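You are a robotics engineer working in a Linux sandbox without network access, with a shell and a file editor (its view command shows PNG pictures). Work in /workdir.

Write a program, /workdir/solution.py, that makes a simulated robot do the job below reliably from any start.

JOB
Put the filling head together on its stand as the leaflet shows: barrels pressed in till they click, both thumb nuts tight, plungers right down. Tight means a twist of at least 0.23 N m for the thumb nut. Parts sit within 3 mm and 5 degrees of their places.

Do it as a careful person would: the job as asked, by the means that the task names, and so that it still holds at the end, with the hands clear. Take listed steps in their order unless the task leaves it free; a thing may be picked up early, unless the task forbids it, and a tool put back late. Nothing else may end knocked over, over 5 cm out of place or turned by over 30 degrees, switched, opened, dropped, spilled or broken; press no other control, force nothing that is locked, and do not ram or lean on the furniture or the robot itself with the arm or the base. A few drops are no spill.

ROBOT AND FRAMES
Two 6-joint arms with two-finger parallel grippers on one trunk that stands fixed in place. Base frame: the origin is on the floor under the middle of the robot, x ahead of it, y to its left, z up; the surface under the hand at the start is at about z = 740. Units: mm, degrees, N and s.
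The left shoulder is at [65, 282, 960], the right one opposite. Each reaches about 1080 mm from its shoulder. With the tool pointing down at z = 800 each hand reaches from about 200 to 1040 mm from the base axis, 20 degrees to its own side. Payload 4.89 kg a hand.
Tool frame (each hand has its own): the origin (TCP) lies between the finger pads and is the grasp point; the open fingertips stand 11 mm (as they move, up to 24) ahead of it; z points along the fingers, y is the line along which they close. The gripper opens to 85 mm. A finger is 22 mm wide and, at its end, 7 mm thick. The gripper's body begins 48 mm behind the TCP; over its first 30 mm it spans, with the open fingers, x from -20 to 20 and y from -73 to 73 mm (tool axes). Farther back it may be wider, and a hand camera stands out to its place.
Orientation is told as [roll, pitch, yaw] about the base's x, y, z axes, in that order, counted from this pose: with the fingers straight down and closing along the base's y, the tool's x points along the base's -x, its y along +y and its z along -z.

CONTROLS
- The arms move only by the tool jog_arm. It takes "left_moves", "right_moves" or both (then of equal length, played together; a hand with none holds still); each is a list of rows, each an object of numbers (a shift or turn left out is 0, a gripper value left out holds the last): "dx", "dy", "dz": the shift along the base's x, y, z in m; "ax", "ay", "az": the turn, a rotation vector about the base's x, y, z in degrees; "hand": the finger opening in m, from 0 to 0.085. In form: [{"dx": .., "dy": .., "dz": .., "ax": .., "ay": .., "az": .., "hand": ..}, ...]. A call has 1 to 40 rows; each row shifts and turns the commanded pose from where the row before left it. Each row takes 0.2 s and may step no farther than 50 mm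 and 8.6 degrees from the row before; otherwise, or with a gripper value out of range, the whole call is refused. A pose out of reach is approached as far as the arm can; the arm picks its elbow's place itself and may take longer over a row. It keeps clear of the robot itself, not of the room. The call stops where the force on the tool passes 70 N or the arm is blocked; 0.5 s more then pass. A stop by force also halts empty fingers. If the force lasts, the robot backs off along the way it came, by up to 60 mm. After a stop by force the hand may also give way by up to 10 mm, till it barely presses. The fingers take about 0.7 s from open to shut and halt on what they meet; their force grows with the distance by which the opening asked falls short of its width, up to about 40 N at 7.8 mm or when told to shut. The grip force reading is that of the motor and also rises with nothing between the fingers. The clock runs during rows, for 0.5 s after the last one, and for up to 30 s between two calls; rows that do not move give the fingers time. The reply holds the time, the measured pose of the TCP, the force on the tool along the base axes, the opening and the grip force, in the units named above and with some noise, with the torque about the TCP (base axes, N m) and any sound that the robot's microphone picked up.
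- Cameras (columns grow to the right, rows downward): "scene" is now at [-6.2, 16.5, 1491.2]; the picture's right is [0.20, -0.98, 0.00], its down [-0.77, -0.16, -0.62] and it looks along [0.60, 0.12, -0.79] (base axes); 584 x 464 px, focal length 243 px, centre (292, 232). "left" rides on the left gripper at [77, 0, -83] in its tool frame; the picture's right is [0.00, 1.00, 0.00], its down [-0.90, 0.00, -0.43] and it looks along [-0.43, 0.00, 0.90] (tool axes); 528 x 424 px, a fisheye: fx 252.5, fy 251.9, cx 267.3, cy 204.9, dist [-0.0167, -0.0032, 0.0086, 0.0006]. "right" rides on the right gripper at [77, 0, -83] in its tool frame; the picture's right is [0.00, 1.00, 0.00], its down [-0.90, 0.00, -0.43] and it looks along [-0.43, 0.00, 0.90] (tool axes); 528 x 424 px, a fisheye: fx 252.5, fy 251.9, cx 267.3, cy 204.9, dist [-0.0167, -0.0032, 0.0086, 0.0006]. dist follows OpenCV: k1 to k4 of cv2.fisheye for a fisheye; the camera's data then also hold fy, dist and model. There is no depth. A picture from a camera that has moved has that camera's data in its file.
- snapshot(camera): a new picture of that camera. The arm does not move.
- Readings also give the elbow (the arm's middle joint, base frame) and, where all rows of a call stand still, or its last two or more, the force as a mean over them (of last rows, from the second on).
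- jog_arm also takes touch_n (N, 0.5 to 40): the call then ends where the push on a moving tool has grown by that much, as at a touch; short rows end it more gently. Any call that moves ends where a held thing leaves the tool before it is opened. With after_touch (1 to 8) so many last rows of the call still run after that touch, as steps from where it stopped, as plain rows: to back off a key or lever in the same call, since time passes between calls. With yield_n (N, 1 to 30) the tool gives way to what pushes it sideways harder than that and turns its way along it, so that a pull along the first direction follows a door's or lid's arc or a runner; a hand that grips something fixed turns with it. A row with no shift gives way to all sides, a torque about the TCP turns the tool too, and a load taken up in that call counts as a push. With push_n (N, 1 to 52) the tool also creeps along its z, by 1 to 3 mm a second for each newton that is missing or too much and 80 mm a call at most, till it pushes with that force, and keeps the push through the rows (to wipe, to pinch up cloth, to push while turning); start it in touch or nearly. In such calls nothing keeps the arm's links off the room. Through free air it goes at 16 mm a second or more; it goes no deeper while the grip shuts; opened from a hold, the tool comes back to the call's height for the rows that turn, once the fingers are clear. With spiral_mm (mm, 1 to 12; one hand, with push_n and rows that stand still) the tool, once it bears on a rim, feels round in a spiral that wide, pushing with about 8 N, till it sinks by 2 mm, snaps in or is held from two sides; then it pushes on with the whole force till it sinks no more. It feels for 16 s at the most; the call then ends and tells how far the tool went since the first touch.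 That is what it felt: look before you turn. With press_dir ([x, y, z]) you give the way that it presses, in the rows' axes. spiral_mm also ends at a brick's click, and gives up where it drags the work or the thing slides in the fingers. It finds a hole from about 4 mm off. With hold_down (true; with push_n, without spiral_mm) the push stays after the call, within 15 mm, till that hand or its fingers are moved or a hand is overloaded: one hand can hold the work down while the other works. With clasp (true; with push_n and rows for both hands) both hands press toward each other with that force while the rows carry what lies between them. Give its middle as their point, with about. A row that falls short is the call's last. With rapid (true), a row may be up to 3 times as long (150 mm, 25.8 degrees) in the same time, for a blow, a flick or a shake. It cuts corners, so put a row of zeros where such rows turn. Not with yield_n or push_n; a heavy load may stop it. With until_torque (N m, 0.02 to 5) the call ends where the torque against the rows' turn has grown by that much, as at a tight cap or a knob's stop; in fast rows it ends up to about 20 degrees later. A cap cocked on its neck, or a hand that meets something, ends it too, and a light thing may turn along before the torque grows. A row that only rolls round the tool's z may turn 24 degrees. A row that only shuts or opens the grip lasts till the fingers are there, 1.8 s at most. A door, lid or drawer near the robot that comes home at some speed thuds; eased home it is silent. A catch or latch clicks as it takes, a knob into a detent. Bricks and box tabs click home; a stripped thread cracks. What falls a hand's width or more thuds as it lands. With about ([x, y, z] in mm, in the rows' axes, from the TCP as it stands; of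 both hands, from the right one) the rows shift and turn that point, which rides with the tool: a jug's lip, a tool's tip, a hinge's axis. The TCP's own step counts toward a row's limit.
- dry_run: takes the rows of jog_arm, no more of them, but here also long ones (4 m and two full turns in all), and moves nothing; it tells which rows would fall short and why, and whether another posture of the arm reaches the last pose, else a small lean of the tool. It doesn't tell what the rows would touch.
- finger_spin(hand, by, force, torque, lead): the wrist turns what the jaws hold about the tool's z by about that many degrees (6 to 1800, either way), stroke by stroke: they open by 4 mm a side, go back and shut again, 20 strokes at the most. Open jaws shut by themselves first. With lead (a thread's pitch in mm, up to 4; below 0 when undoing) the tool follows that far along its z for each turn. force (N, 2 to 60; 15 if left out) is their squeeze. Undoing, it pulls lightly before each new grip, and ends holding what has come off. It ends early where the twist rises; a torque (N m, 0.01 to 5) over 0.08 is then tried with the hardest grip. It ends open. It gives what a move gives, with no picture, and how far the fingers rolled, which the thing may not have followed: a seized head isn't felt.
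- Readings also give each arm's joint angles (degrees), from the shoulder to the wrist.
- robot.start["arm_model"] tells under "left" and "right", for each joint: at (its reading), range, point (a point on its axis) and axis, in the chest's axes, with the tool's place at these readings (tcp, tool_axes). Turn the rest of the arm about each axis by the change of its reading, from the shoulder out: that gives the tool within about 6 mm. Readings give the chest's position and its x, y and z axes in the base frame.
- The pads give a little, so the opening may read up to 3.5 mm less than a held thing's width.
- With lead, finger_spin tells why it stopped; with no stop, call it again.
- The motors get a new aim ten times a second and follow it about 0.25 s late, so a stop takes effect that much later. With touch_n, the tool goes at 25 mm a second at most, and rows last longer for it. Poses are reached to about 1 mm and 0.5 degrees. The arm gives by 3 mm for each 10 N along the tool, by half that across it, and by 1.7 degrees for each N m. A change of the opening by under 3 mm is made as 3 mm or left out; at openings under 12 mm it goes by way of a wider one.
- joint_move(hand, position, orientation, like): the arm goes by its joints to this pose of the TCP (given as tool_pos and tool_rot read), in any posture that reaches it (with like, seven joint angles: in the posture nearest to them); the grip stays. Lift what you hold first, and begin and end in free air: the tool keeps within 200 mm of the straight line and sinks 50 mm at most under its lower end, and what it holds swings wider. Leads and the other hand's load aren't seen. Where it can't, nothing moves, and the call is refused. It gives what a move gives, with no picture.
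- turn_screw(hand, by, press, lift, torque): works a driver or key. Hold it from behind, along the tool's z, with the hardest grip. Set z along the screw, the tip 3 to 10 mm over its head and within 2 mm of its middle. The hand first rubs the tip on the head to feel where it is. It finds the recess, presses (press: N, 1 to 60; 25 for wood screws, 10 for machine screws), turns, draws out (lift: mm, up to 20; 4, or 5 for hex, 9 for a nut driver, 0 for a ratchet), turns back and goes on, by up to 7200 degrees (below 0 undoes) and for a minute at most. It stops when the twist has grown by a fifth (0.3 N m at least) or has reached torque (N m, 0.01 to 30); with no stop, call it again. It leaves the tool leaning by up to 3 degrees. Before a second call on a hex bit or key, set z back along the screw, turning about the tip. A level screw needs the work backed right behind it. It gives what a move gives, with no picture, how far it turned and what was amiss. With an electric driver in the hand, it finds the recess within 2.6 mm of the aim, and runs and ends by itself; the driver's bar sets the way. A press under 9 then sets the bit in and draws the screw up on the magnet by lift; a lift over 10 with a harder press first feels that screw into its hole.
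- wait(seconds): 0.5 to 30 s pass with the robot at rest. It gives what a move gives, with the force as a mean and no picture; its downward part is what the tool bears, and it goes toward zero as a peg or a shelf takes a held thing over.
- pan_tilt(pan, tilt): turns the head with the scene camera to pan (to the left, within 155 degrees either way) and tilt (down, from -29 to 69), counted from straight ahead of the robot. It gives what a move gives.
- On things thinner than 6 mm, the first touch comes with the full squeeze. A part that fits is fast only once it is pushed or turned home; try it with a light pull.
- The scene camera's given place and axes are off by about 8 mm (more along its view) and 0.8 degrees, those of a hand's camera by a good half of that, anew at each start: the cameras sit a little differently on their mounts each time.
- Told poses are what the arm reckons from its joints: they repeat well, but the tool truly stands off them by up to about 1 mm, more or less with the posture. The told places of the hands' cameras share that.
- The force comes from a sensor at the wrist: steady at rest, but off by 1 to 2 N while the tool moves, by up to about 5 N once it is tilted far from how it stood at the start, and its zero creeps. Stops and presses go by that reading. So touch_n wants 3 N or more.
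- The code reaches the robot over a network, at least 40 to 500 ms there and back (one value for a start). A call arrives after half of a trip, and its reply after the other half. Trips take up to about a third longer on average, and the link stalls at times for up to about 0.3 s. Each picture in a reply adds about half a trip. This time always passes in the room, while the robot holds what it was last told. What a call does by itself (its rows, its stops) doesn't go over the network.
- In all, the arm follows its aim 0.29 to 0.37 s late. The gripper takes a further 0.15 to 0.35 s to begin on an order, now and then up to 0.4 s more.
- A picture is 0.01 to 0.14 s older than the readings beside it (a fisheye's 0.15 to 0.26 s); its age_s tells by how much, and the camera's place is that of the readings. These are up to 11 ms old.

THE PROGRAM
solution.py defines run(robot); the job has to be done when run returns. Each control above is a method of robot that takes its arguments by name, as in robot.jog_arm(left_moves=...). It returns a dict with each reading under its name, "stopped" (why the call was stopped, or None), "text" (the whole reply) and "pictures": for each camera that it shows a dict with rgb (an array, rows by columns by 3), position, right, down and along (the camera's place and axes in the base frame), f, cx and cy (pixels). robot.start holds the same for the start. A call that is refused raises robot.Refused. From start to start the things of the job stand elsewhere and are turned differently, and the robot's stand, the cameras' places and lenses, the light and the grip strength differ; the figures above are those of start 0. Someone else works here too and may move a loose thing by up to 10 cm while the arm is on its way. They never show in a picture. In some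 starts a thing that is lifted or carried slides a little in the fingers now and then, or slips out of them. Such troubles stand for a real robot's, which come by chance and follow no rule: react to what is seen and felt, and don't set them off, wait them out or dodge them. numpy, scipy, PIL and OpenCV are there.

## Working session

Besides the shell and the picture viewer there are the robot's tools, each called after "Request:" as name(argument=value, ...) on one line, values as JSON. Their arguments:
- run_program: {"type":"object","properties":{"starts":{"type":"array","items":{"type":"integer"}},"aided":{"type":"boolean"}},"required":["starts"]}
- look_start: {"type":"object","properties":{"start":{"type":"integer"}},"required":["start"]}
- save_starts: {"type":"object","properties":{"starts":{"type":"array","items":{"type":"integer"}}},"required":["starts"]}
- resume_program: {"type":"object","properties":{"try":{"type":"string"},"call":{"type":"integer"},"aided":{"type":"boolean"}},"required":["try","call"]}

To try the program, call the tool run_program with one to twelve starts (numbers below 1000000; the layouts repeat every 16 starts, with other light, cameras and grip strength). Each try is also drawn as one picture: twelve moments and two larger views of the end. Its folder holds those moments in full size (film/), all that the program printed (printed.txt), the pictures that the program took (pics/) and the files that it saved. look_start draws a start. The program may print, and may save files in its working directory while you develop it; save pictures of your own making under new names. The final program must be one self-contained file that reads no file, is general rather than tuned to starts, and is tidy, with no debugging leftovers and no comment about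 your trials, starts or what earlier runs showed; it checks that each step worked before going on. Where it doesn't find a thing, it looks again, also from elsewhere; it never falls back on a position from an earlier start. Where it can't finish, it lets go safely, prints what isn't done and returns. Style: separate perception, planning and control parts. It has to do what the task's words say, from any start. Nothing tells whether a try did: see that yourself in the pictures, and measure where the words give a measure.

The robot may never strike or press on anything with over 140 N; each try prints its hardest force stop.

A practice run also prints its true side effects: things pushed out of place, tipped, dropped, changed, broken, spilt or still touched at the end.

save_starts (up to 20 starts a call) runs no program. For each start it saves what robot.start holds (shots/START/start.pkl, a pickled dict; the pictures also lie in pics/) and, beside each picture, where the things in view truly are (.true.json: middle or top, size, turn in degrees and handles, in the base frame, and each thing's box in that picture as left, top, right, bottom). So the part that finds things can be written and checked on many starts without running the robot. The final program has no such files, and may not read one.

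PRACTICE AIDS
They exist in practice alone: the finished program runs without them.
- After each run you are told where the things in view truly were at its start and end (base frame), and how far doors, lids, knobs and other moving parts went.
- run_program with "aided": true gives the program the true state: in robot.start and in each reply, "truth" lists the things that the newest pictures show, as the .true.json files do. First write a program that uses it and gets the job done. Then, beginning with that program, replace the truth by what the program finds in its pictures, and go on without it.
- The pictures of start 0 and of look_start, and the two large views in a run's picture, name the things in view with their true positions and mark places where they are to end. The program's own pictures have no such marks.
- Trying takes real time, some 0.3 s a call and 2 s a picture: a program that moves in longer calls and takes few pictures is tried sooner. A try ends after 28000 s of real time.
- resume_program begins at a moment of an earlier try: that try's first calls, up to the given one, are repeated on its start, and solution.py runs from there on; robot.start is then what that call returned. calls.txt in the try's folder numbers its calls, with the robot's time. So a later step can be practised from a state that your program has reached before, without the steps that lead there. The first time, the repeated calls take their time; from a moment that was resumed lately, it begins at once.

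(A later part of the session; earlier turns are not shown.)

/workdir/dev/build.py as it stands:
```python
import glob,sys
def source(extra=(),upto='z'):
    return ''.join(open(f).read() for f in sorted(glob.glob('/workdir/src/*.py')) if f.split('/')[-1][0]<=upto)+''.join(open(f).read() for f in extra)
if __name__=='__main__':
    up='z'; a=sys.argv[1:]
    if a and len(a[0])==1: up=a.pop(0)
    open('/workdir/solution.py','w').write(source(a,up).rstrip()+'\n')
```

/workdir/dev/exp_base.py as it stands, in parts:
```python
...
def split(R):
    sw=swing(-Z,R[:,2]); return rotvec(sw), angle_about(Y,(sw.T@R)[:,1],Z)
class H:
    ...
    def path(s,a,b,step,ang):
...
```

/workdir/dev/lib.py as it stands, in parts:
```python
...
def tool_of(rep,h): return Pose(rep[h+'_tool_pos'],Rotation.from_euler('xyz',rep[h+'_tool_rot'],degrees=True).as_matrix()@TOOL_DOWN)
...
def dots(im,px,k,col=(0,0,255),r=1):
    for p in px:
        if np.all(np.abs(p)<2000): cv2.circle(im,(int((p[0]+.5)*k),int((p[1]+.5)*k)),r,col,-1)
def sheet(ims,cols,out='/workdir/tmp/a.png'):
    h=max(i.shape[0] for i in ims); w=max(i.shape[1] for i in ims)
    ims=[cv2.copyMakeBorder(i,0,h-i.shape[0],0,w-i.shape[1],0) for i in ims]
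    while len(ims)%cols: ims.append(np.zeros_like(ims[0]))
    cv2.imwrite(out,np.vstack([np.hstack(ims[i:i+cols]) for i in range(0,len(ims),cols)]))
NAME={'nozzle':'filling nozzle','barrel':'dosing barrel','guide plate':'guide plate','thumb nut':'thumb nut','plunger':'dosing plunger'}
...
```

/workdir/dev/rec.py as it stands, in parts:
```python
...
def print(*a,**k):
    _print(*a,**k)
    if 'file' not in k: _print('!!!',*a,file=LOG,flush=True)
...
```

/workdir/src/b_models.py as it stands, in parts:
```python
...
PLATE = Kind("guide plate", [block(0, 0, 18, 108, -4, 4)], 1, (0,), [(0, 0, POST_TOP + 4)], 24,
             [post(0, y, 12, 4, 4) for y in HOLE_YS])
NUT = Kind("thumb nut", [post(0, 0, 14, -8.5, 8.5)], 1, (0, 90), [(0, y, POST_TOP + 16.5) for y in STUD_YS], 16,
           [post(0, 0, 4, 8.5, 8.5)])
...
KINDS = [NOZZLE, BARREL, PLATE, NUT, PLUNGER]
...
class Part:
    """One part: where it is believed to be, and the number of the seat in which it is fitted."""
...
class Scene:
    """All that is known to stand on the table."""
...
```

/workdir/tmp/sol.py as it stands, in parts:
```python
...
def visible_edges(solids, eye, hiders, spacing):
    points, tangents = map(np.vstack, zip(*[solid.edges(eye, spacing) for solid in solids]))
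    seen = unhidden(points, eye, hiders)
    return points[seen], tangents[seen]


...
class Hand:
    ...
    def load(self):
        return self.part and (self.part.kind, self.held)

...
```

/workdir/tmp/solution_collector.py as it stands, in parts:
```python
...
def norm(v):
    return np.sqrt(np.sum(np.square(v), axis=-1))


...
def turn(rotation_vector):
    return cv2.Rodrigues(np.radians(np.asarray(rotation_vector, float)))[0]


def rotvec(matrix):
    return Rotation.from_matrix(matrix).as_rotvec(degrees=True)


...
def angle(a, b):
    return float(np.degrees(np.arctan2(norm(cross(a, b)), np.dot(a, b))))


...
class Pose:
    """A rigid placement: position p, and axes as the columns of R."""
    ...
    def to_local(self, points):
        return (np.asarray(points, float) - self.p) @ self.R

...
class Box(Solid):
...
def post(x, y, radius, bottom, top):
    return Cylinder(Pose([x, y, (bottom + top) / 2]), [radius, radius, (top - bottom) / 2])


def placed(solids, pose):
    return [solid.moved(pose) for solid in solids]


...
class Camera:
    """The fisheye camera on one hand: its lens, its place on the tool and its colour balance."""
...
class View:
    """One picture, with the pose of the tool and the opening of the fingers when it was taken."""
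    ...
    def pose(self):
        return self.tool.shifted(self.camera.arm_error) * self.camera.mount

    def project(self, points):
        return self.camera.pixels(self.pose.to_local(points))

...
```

```bash
cd /workdir; cat > dev/replay.py <<'EOF'
from lib import *
KIND={k.name:k for k in KINDS}
class Run:
    def __init__(s,name):
        d=pickle.load(open(f'/workdir/runs/{name}/calls.pkl','rb')); s.start=d['start']; st=s.start
        s.cams={h:Camera(st['pictures'][h],tool_of(st,h)) for h in('left','right')}
        s.first=[View(s.cams[h],st['pictures'][h],tool_of(st,h),85) for h in s.cams]
        s.calls={}; s.notes=[]; s.read={0:dict(st)}; n=0; cur=dict(st)
        for name,kw,rep in d['calls']:
            if name=='note': s.notes.append((n,kw,rep)); continue
            n+=1; s.calls[n]=(name,kw,rep); cur={**cur,**{k:v for k,v in rep.items() if k!='pictures'}}; s.read[n]=cur
        s._v={}; s.use(s.notes[min(2,len(s.notes)-1)][2])
    def use(s,note):
        for h,(p,R,e) in note['cams'].items(): s.cams[h].mount=Pose(p,R); s.cams[h].arm_error=e
    def snaps(s,a=0,b=10**9): return [n for n,c in s.calls.items() if c[0]=='snapshot' and a<=n<=b]
    def view(s,n):
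        if n not in s._v:
            name,kw,rep=s.calls[n]; h=kw['camera']; p=dict(rep['pictures'][h]); p['rgb']=cv2.imdecode(np.frombuffer(p['rgb'],np.uint8),1)
            s._v[n]=View(s.cams[h],p,tool_of(s.read[n],h),min(85,s.read[n][h+'_width'])); s._v[n].raw=p['rgb']; s._v[n].side=h
        return s._v[n]
    def truth(s,n,kind=None): return [t for t in s.calls[n][2].get('truth',[]) if kind is None or t['name']==NAME[kind.name]]
    def scene(s,note):
        sc=Scene(Pose(*note['station'])); sc.surroundings=[Box(Pose(p,R),h) for p,R,h in note['surround']]
        for k,p,R,seat in note['parts']: q=Part(KIND[k],Pose(p,R)); q.seat=seat; sc.parts.append(q)
        if 'bounds' in note: sc.bounds=note['bounds']
        return sc
    def note_at(s,n): return [x for x in s.notes if x[0]>=n][0][2]
def zoom(v,centre,half,k):
    px=v.project(np.asarray(centre,float)); M=np.float32([[k,0,half*k-px[0]*k],[0,k,half*k-px[1]*k]])
    return cv2.warpAffine(np.ascontiguousarray(v.raw[:,:,::-1]),M,(int(2*half*k),)*2,flags=cv2.INTER_CUBIC),M
def overlay(im,M,v,solids,col=(0,0,255),hiders=()):
    P=v.project(visible_edges(solids,v.pose.p,solids+list(hiders),2.5)[0]); dots(im,P@M[:,:2].T+M[:,2]-.5,1,col,0)
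EOF
cat > tmp/v1.py <<'EOF'
import sys; sys.path.insert(0,'/workdir/dev')
from replay import *
ims=[]
for name,ns in(('011_start2',(321,366,380)),('011_start0',(261,38,238))):
    r=Run(name)
    for n in ns:
        v=r.view(n); nt=r.note_at(n); k=KIND[nt['parts'][nt['which'][0]][0]]; pose=Pose(*nt['result'])
        im,M=zoom(v,pose.p,70,3); overlay(im,M,v,placed(k.solids,pose),(255,255,0)); ims.append(im)
sheet(ims,3)
EOF
python3 tmp/v1.py
```

```text
(no output)
```

View /workdir/tmp/a.png

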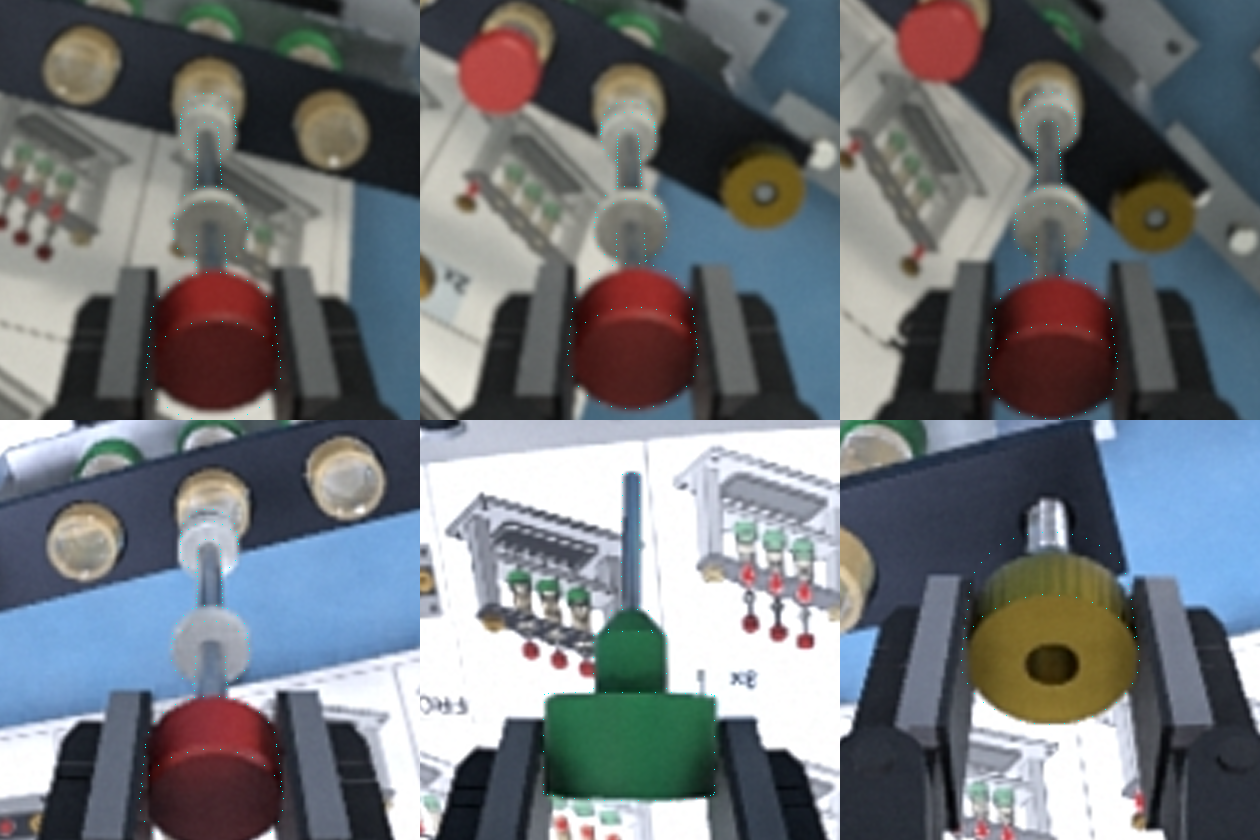

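```bash
cd /workdir; grep -h calibrate runs/011_start*/log.txt; sed -n '/#284 /,/#296 /p' runs/011_start0/log.txt | cut -c1-200; cat > tmp/v2.py <<'EOF'
import sys; sys.path.insert(0,'/workdir/dev')
from replay import *
import collections
for name in('011_start0','011_start2'):
    r=Run(name); cmd={h:tool_of(r.start,h) for h in('left','right')}; E=[]; texts=collections.Counter()
    for n,(c,kw,rep) in r.calls.items():
        if c=='snapshot': continue
        h=kw.get('hand') or('left' if 'left_moves' in kw else 'right'); m=tool_of(rep,h)
        if c!='jog_arm' or rep['stopped'] or 'push_n' in kw:
            texts[(rep['stopped'] or '').split(':',1)[-1]]+=1; cmd[h]=None; continue
        if cmd[h] is None: cmd[h]=m; continue
        for q in kw[h+'_moves']:
            g=lambda *k:np.array([q.get(x,0) for x in k],float)
            cmd[h]=Pose(cmd[h].p+1000*g('dx','dy','dz'),turn(g('ax','ay','az'))@cmd[h].R)
        E.append(np.r_[n,m.p-cmd[h].p,rotvec(m.R@cmd[h].R.T)])
    E=np.array(E); print(E[:34]); break
for name in('011_start0','011_start1','011_start2'):
    for n,(c,kw,rep) in Run(name).calls.items():
        if rep.get('stopped'): texts[rep['stopped'].split(':',1)[-1]]+=1
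for t in texts.items(): print(t)
EOF
python3 tmp/v2.py
```

```text
calibrate [624.4 64.9 740.0] yaw -0.01 q0.86 [0.4 -0.1 0.1] [-0.4 0.1 -0.1] (3.5s)
calibrate [624.3 14.7 740.1] yaw -0.03 q0.86 [-0.2 -0.3 0.1] [0.2 0.3 -0.1] (3.4s)
calibrate [724.0 15.4 739.9] yaw 0.12 q0.77 [1.0 -0.1 0.6] [-1.0 0.1 -0.6] (3.3s)
  #284 snap left
fit_held plunger m0.84 s0.53 moved[1.1 -0.4 -2.0] 0.5deg err[2.4 -1.3 -2.2] tilt 0.4/0 (0.2s)
  #285 t1078 l jog 3  [623.0 22.7 1032.3] F[0 0 -1] w22.1  
  #286 t1080 l jog 3  [624.0 22.9 1033.2] F[-0 -0 -1] w22.1  
  #287 t1082 l jog 3  [623.9 23.9 1033.2] F[0 0 -1] w22.1  
line_up short0 az170 (0.5s)
  #288 t1084 l jog 5 {'touch_n': 5.0} [623.8 23.8 1020.8] F[-0 -0 -0] w22.1  
  #289 t1086 l jog 8 {'touch_n': 5.0} [623.8 23.8 1016.5] F[-0 0 2] w22.1  
  #290 t1104 l jog 2 {'push_n': 10, 'spiral_mm': 4, 'press_dir': [0, 0, -1]} [623.8 23.7 1014.8] F[-0 0 7] w21.6  ['the left tool went since the first touch: [-0.3, -0.2, -1.8]']
  #291 t1106 l jog 3 {'touch_n': 5.0} [623.7 23.7 1014.8] F[-0 0 6] w21.6  
  #292 t1107 l jog 26 {'touch_n': 5.0} [624.0 23.4 1014.7] F[-0 0 1] w21.6 stopped in row 3 (left hand): the force on the tool changed by as much as was asked; the commanded pose now lies on the row's
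  #293 t1125 l jog 2 {'push_n': 10, 'spiral_mm': 4, 'press_dir': [0, 0, -1]} [624.2 23.4 1013.1] F[-2 0 8] w21.6  ['the left tool went since the first touch: [0.6, -0.6, -1.5]']
  #294 t1127 l jog 25 {'touch_n': 5.0} [625.4 22.9 1012.9] F[0 -0 0] w21.6 stopped in row 3 (left hand): the force on the tool changed by as much as was asked; the commanded pose now lies on the row's
  #295 t1146 l jog 2 {'push_n': 10, 'spiral_mm': 4, 'press_dir': [0, 0, -1]} [627.1 23.6 932.6] F[0 0 -0] w21.3  ['the left tool went since the first touch: [1.9, 0.1, -80.2]']
lower True part-seat [2.5 -0.2 -6.1] (0.1s)
  #296 t1148 l jog 19 {'touch_n': 14.0} [627.3 23.2 932.5] F[-0 0 1] w21.3 stopped in row 8 (left hand): the force on the tool changed by as much as was asked; the commanded pose now lies on the row's
[[ 1.   -0.9   0.1  -0.7   0.    0.    0.  ]
 [ 2.   -0.1   0.5   0.    0.   -0.1   0.  ]
 [ 4.   -0.5   0.4  -0.4  -0.1   0.17  0.04]
 [ 6.   -0.1  -0.3  -0.1   0.19  0.03  0.17]
 [ 8.   -1.1  -0.5  -0.2   0.12 -0.09 -0.02]
 [10.   -1.2  -1.5  -0.4  -0.    0.01 -0.1 ]
 [12.   -1.6  -1.2  -0.5   0.24 -0.1   0.11]
 [14.   -1.9  -2.2   0.3  -0.13 -0.2  -0.11]
 [15.   -0.4   0.7  -1.5   0.1   0.   -0.03]
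 [17.   -0.2   0.3  -1.4  -0.21  0.24 -0.02]
 [19.   -1.4   0.8  -0.9  -0.1   0.02  0.01]
 [21.   -1.1   0.3  -0.9  -0.2   0.03  0.1 ]
 [23.   -0.5   0.6  -0.9   0.12 -0.08 -0.12]
 [25.   -0.7   0.7  -0.8  -0.13  0.3   0.13]
 [27.   -0.95  1.56 -1.82 -0.06  0.1   0.27]
 [28.   -1.99 -2.05  0.46  0.21  0.14 -0.23]
 [30.   -2.37 -1.95  0.71  0.11 -0.02 -0.24]
 [31.   -1.64 -1.75  0.77  0.   -0.19 -0.26]
 [32.   -1.92 -1.75  0.73 -0.19  0.15 -0.23]
 [33.   -2.14 -1.56  0.61 -0.19  0.15 -0.23]
 [34.   -2.42 -1.33  0.75 -0.19  0.15 -0.23]
 [35.   -2.22 -1.33  0.75 -0.29  0.15 -0.23]
 [36.   -2.22 -1.43  0.05 -0.19  0.15 -0.23]
 [37.   -3.35 -1.8   1.58 -0.02 -0.09 -0.16]
 [39.   -3.07 -2.36  1.98  0.28 -0.03 -0.22]
 [40.   -2.88 -1.71  1.48  0.1  -0.05  0.26]
 [41.   -2.6  -1.97  2.08 -0.08 -0.08  0.24]
 [42.   -2.4  -1.97  1.79 -0.08 -0.08  0.24]
 [43.   -2.5  -1.97  1.91 -0.08 -0.08  0.24]
 [44.   -2.7  -1.87  1.63 -0.08 -0.08  0.24]
 [48.   -0.16  0.18 -0.67  0.    0.    0.  ]
 [50.    0.46  0.65 -0.11 -0.1  -0.03 -0.15]
 [52.    0.64  0.82 -0.25 -0.19 -0.06 -0.22]
 [53.    0.81  0.98 -0.39 -0.29 -0.09 -0.3 ]]
(" the force on the tool changed by as much as was asked; the commanded pose now lies on the row's line, as far along as the tool got", 64)
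(' it sank and bears again, or is held from two sides; the commanded pose is now the measured one', 14)
('', 6)
('the twist at the wrist rose to the torque asked for', 6)
(' the held thing left the tool; the commanded pose is now the measured one', 2)
(' the force on the tool passed its limit at 72 N (the readings are from after the stop); the commanded pose is now the measured one', 1)
```

```bash
cd /workdir; cat > tmp/v1.py <<'EOF'
import sys; sys.path.insert(0,'/workdir/dev')
from replay import *
ims=[]
r=Run('011_start1'); t=r.truth(222,PLATE); print(t)
for n in r.snaps(222,260)[:3]+[r.snaps(222,260)[k] for k in(6,7,8)]:
    v=r.view(n); im,M=zoom(v,t[0]['centre'],140,1.4); ims.append(im)
r=Run('011_start0')
for n,c in((208,[418,40,748]),(227,[624,-29,896]),(13,[418,40,748])):
    v=r.view(n); im,M=zoom(v,c,35,5.6); overlay(im,M,v,placed(NUT.solids,Pose(c)),(255,255,0)); ims.append(im)
sheet(ims,3)
EOF
python3 tmp/v1.py
```

```text
[{'name': 'guide plate', 'centre': [536.0, -8.0, 753.0], 'size': [216.0, 36.0, 8.0], 'yaw': 83.0, 'tilt': 32, 'foot_top_z': [740.0, 766.0]}]
```

View /workdir/tmp/a.png

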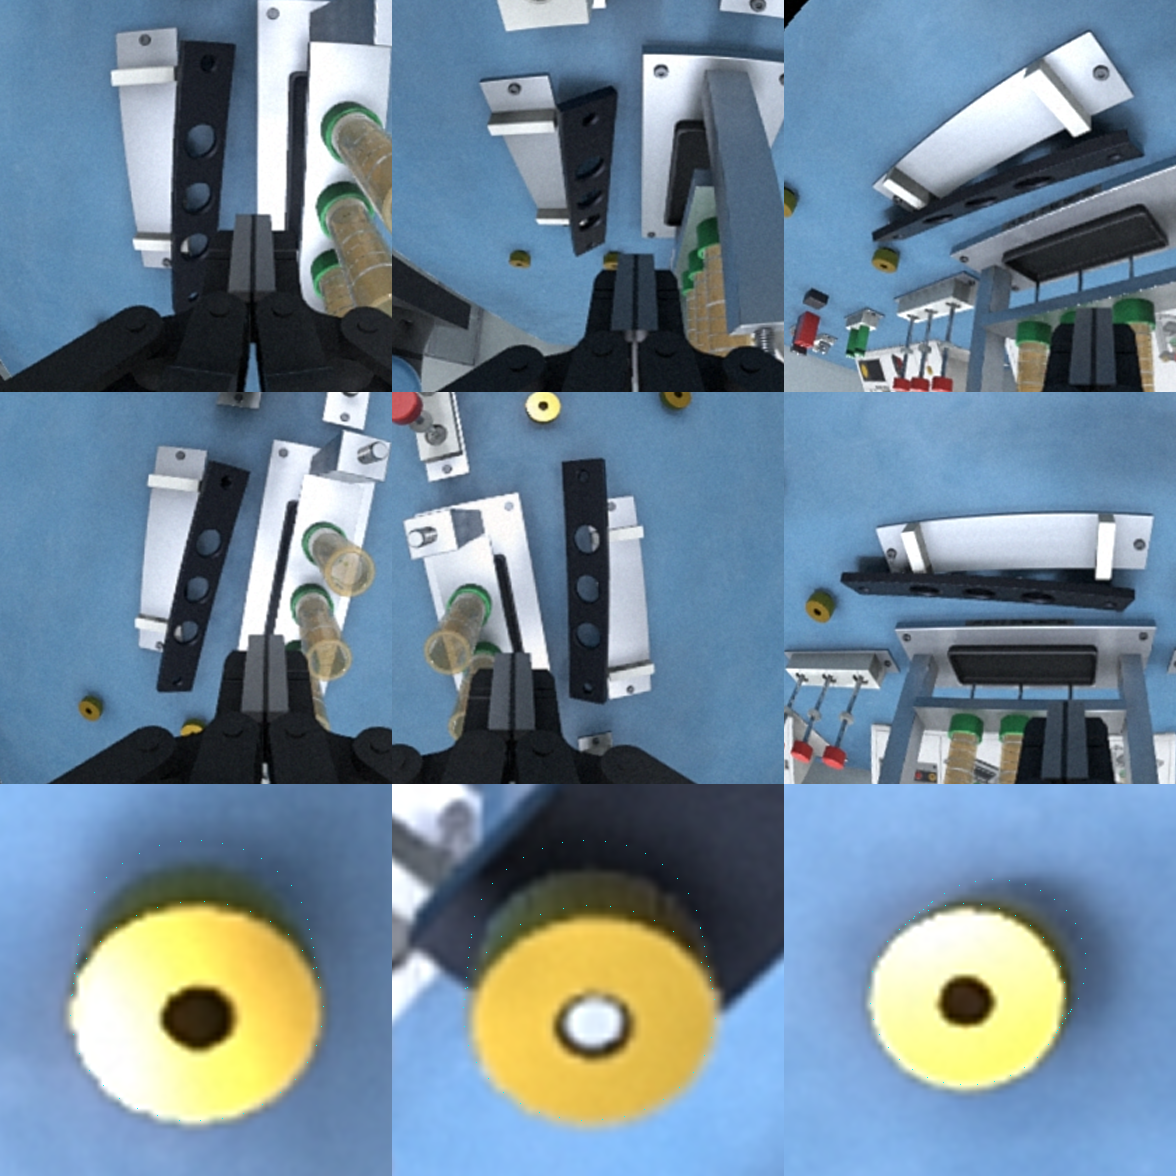

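```bash
cd /workdir; cat > tmp/v2.py <<'EOF'
import sys; sys.path.insert(0,'/workdir/dev')
from replay import *
r=Run('011_start0'); print([t for t in r.truth(208,NUT)])
for n,(c,kw,rep) in r.calls.items():
    if c!='jog_arm' or rep['stopped'] or 'push_n' in kw or not 26<n<72: continue
    h='left' if 'left_moves' in kw else 'right'; a=tool_of(r.read[n-1],h); b=tool_of(rep,h); p=np.zeros(3); R=np.eye(3)
    for q in kw[h+'_moves']:
        g=lambda *k:np.array([q.get(x,0) for x in k],float)
        p+=1000*g('dx','dy','dz'); R=turn(g('ax','ay','az'))@R
    print(n,len(kw[h+'_moves']),'cmd',p,'got',b.p-a.p,'rot',rotvec(R),rotvec(b.R@a.R.T))
print(open('runs/011_start0/calls.txt').read().split('\n')[30:34])
EOF
python3 tmp/v2.py | cut -c1-200
```

```text
[{'name': 'thumb nut', 'centre': [418.0, 40.0, 748.0], 'size': [28.0, 28.0, 17.0], 'yaw': 92.0, 'tilt': 0, 'foot_top_z': [740.0, 757.0]}, {'name': 'thumb nut', 'centre': [546.0, -166.0, 748.0], 'size'
27 25 cmd [ -89.45 -495.16  210.02] got [ -89.7 -494.3  209. ] rot [ 0.23 24.8  -0.23] [ 0.21 24.6  -0.13]
28 20 cmd [  44.49 -212.75 -316.66] got [  44.3 -212.5 -316.5] rot [ 27.99  26.41 -88.69] [ 28.4   26.63 -88.72]
30 3 cmd [ 0.48 -0.1  -0.16] got [0.1 0.  0.1] rot [-0.4   0.09  0.96] [-0.5  -0.07  0.94]
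31 3 cmd [ 0.38 -0.1  -0.26] got [ 1.1  0.1 -0.2] rot [0.1  0.16 0.01] [0. 0. 0.]
32 3 cmd [-0.72 -0.2  -0.06] got [-1.  -0.2 -0.1] rot [0.1  0.16 0.01] [-0.09  0.5   0.04]
33 10 cmd [  0.92  21.51 -31.28] got [  0.7  21.7 -31.4] rot [0. 0. 0.] [0. 0. 0.]
34 7 cmd [ 0.39  3.77 -5.64] got [ 0.1  4.  -5.5] rot [0. 0. 0.] [0. 0. 0.]
35 3 cmd [0. 0. 0.] got [0.2 0.  0. ] rot [0. 0. 0.] [-0.1  0.   0. ]
36 10 cmd [ 0.  0. 40.] got [ 0.  -0.1 39.3] rot [0. 0. 0.] [ 0.1 -0.  -0. ]
37 39 cmd [ 185.83 -223.52   81.37] got [ 184.7 -223.9   82.9] rot [-75.89 -57.55  59.24] [-75.96 -57.34  59.43]
39 3 cmd [-0.49  0.55 -1.5 ] got [-0.2  0.  -1.1] rot [-0.21 -0.6   0.09] [ 0.09 -0.54  0.03]
40 3 cmd [-0.29  0.55 -0.4 ] got [-0.1  1.2 -0.9] rot [-0.3  -0.06  0.06] [-0.49 -0.08  0.54]
41 3 cmd [-0.19 -0.65  0.5 ] got [ 0.1 -0.9  1.1] rot [ 0.18  0.02 -0.48] [ 0.   0.  -0.5]
42 5 cmd [  0.     0.   -11.62] got [  0.2   0.  -11.9] rot [0. 0. 0.] [0. 0. 0.]
43 8 cmd [ 0.    0.   -6.72] got [-0.1  0.  -6.6] rot [0. 0. 0.] [0. 0. 0.]
44 10 cmd [  0.     0.   -22.12] got [ -0.2   0.1 -22.4] rot [0. 0. 0.] [0. 0. 0.]
47 3 cmd [0. 0. 0.] got [0. 0. 0.] rot [0. 0. 0.] [0. 0. 0.]
48 11 cmd [-35.94   9.72  25.27] got [-36.1   9.9  24.6] rot [0. 0. 0.] [0. 0. 0.]
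50 39 cmd [122.58 327.83 -56.66] got [123.2 328.3 -56.1] rot [-76.59  73.35  89.2 ] [-76.54  73.49  89.03]
52 3 cmd [-0.97 -0.36 -0.56] got [-0.8 -0.2 -0.7] rot [0.1  0.03 0.07] [0. 0. 0.]
53 3 cmd [-0.17 -0.16  0.14] got [0. 0. 0.] rot [0.1  0.03 0.07] [0. 0. 0.]
54 3 cmd [-0.17 -0.16  0.14] got [0. 0. 0.] rot [0.1  0.03 0.07] [0. 0. 0.]
55 10 cmd [  6.13 -20.72 -31.19] got [  6.  -21.2 -31.1] rot [0. 0. 0.] [0.38 0.12 0.3 ]
56 7 cmd [ 1.26 -3.34 -5.84] got [ 2.  -3.5 -5.9] rot [0. 0. 0.] [0. 0. 0.]
57 3 cmd [0. 0. 0.] got [0.  0.1 0. ] rot [0. 0. 0.] [0. 0. 0.]
58 10 cmd [ 0.  0. 40.] got [-0.2  0.  40.1] rot [0. 0. 0.] [0. 0. 0.]
59 40 cmd [ -63.53 -251.19  188.77] got [ -62.3 -253.   188.4] rot [ 25.26 -81.58 -89.77] [ 25.04 -81.81 -89.74]
60 21 cmd [ -24.44  -96.61 -108.05] got [ -24.5  -96.7 -107.5] rot [ 13.6  -36.58 -27.56] [ 13.91 -36.73 -27.19]
62 3 cmd [-2.1   3.09 -0.06] got [-1.6  2.9 -0.1] rot [-0.38  0.28 -0.09] [-0.09  0.54 -0.04]
64 3 cmd [-0.84  0.64 -0.01] got [-1.4  0.8  0.1] rot [-0.81 -0.5  -0.04] [-1.03 -0.81  0.05]
65 3 cmd [ 0.56 -0.16 -0.11] got [1.1 0.4 0.1] rot [ 0.22  0.3  -0.09] [-0.08  0.53 -0.55]
66 3 cmd [-0.54 -0.56 -0.21] got [-1.  -1.5 -0.5] rot [ 0.3  -0.23  0.46] [ 0.68 -0.38  0.69]
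67 5 cmd [  0.     0.   -10.65] got [ -0.1   0.1 -10.8] rot [0. 0. 0.] [0. 0. 0.]
68 8 cmd [ 0.    0.   -6.85] got [ 0.   0.  -6.6] rot [0. 0. 0.] [0. 0. 0.]
69 9 cmd [  0.     0.   -19.25] got [  0.   0. -19.] rot [0. 0. 0.] [0. 0. 0.]
70 9 cmd [ 0.    0.   -7.25] got [ 0.6 -0.4 -5.7] rot [0. 0. 0.] [-0.14 -0.15 -0.02]
71 3 cmd [0. 0. 0.] got [-0.1  1.4 -1. ] rot [0. 0. 0.] [-0.06  0.49 -0.06]
['31 121.2 s jog_arm', '32 122.9 s jog_arm', '33 126.0 s jog_arm', '34 128.5 s jog_arm']
```

```bash
cd /workdir; cat > tmp/v2.py <<'EOF'
import sys; sys.path.insert(0,'/workdir/dev')
from replay import *
r=Run('011_start0')
for dp,da in((4,1),(4,2),(4,3),(5,2)):
    cmd={h:tool_of(r.start,h) for h in('left','right')}; E=[]
    for n,(c,kw,rep) in r.calls.items():
        if c=='snapshot': continue
        h=kw.get('hand') or('left' if 'left_moves' in kw else 'right'); m=tool_of(rep,h)
        if n==45: break
        for q in kw[h+'_moves']:
            g=lambda *k:np.array([q.get(x,0) for x in k],float)
            cmd[h]=Pose(cmd[h].p+1000*np.round(g('dx','dy','dz'),dp),turn(np.round(g('ax','ay','az'),da))@cmd[h].R)
        if h=='left': E.append(np.r_[n,m.p-cmd[h].p,rotvec(m.R@cmd[h].R.T),cmd[h].p,m.p])
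    E=np.array(E); print(dp,da,E[:,1:7].std(0),np.abs(E[:,1:7]).max(0))
    if (dp,da)==(4,2): print(E[7:])
EOF
python3 tmp/v2.py | cut -c1-200
```

```text
4 1 [0.34 0.18 0.26 0.28 0.39 0.34] [0.7  0.4  0.6  0.69 0.94 1.07]
4 2 [0.34 0.18 0.26 0.16 0.12 0.17] [0.7  0.4  0.6  0.3  0.19 0.25]
[[ 28.     0.1   -0.2   -0.1    0.19   0.15  -0.17 424.   266.6  804.4  424.1  266.4  804.3 ]
 [ 30.    -0.3   -0.1    0.2    0.09  -0.01  -0.19 424.5  266.5  804.2  424.2  266.4  804.4 ]
 [ 31.     0.4    0.1    0.3   -0.01  -0.17  -0.2  424.9  266.4  803.9  425.3  266.5  804.2 ]
 [ 32.     0.1    0.1    0.3   -0.2    0.17  -0.17 424.2  266.2  803.8  424.3  266.3  804.1 ]
 [ 33.     0.     0.2    0.1   -0.2    0.17  -0.17 425.   287.8  772.6  425.   288.   772.7 ]
 [ 34.    -0.4    0.2    0.1   -0.2    0.17  -0.17 425.5  291.8  767.1  425.1  292.   767.2 ]
 [ 35.    -0.2    0.2    0.1   -0.3    0.17  -0.17 425.5  291.8  767.1  425.3  292.   767.2 ]
 [ 36.    -0.2    0.1   -0.6   -0.2    0.17  -0.17 425.5  291.8  807.1  425.3  291.9  806.5 ]
 [ 37.    -0.3    0.2   -0.3   -0.09  -0.07  -0.19 610.3   67.8  889.7  610.    68.   889.4 ]
 [ 39.     0.    -0.4    0.1    0.21  -0.01  -0.25 609.8   68.4  888.2  609.8   68.   888.3 ]
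 [ 40.     0.2    0.2   -0.4    0.02  -0.04   0.23 609.5   69.   887.8  609.7   69.2  887.4 ]
 [ 41.     0.5   -0.1    0.2   -0.16  -0.06   0.21 609.3   68.4  888.3  609.8   68.3  888.5 ]
 [ 42.     0.7   -0.1    0.    -0.16  -0.06   0.21 609.3   68.4  876.6  610.    68.3  876.6 ]
 [ 43.     0.6   -0.1    0.    -0.16  -0.06   0.21 609.3   68.4  870.   609.9   68.3  870.  ]
 [ 44.     0.4    0.     0.    -0.16  -0.06   0.21 609.3   68.4  847.6  609.7   68.4  847.6 ]]
4 3 [0.34 0.18 0.26 0.16 0.11 0.2 ] [0.7  0.4  0.6  0.29 0.2  0.27]
5 2 [0.89 0.82 0.81 0.16 0.12 0.17] [3.47 2.55 2.09 0.3  0.19 0.25]
```

```bash
cd /workdir
cat > tmp/v1.py <<'EOF'
import sys; sys.path.insert(0,'/workdir/dev')
from replay import *
r=Run('011_start2'); C=[]
for n in r.snaps(330):
    h=r.calls[n][1]['camera']; eye=(tool_of(r.read[n],h)*r.cams[h].mount)
    for c in(np.array([724,109,896.5]),np.array([724,-79,896.5])):
        d=eye.p-c; 
        if angle(-d,eye.axis)<42 and eye.to_local(c)[1]<20: C.append((round(90-angle(d,Z)),round(norm(d)),n,tuple(c)))
C.sort(); seen=set(); ims=[]
for e,d,n,c in C:
    if (e,d) in seen or len(ims)>=8: continue
    seen.add((e,d)); print(e,d,n); v=r.view(n); im,M=zoom(v,c,252*26/d,150/(252*26/d)); overlay(im,M,v,placed([post(0,0,14,-2.5,8.5),post(0,0,8,-8.5,-2.5)],Pose(c)),(255,255,0)); ims.append(im)
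sheet(ims,4)
EOF
python3 tmp/v1.py
```

```text
17 185 433
26 215 504
27 214 494
28 211 419
28 214 465
33 324 415
45 226 506
45 232 423
```

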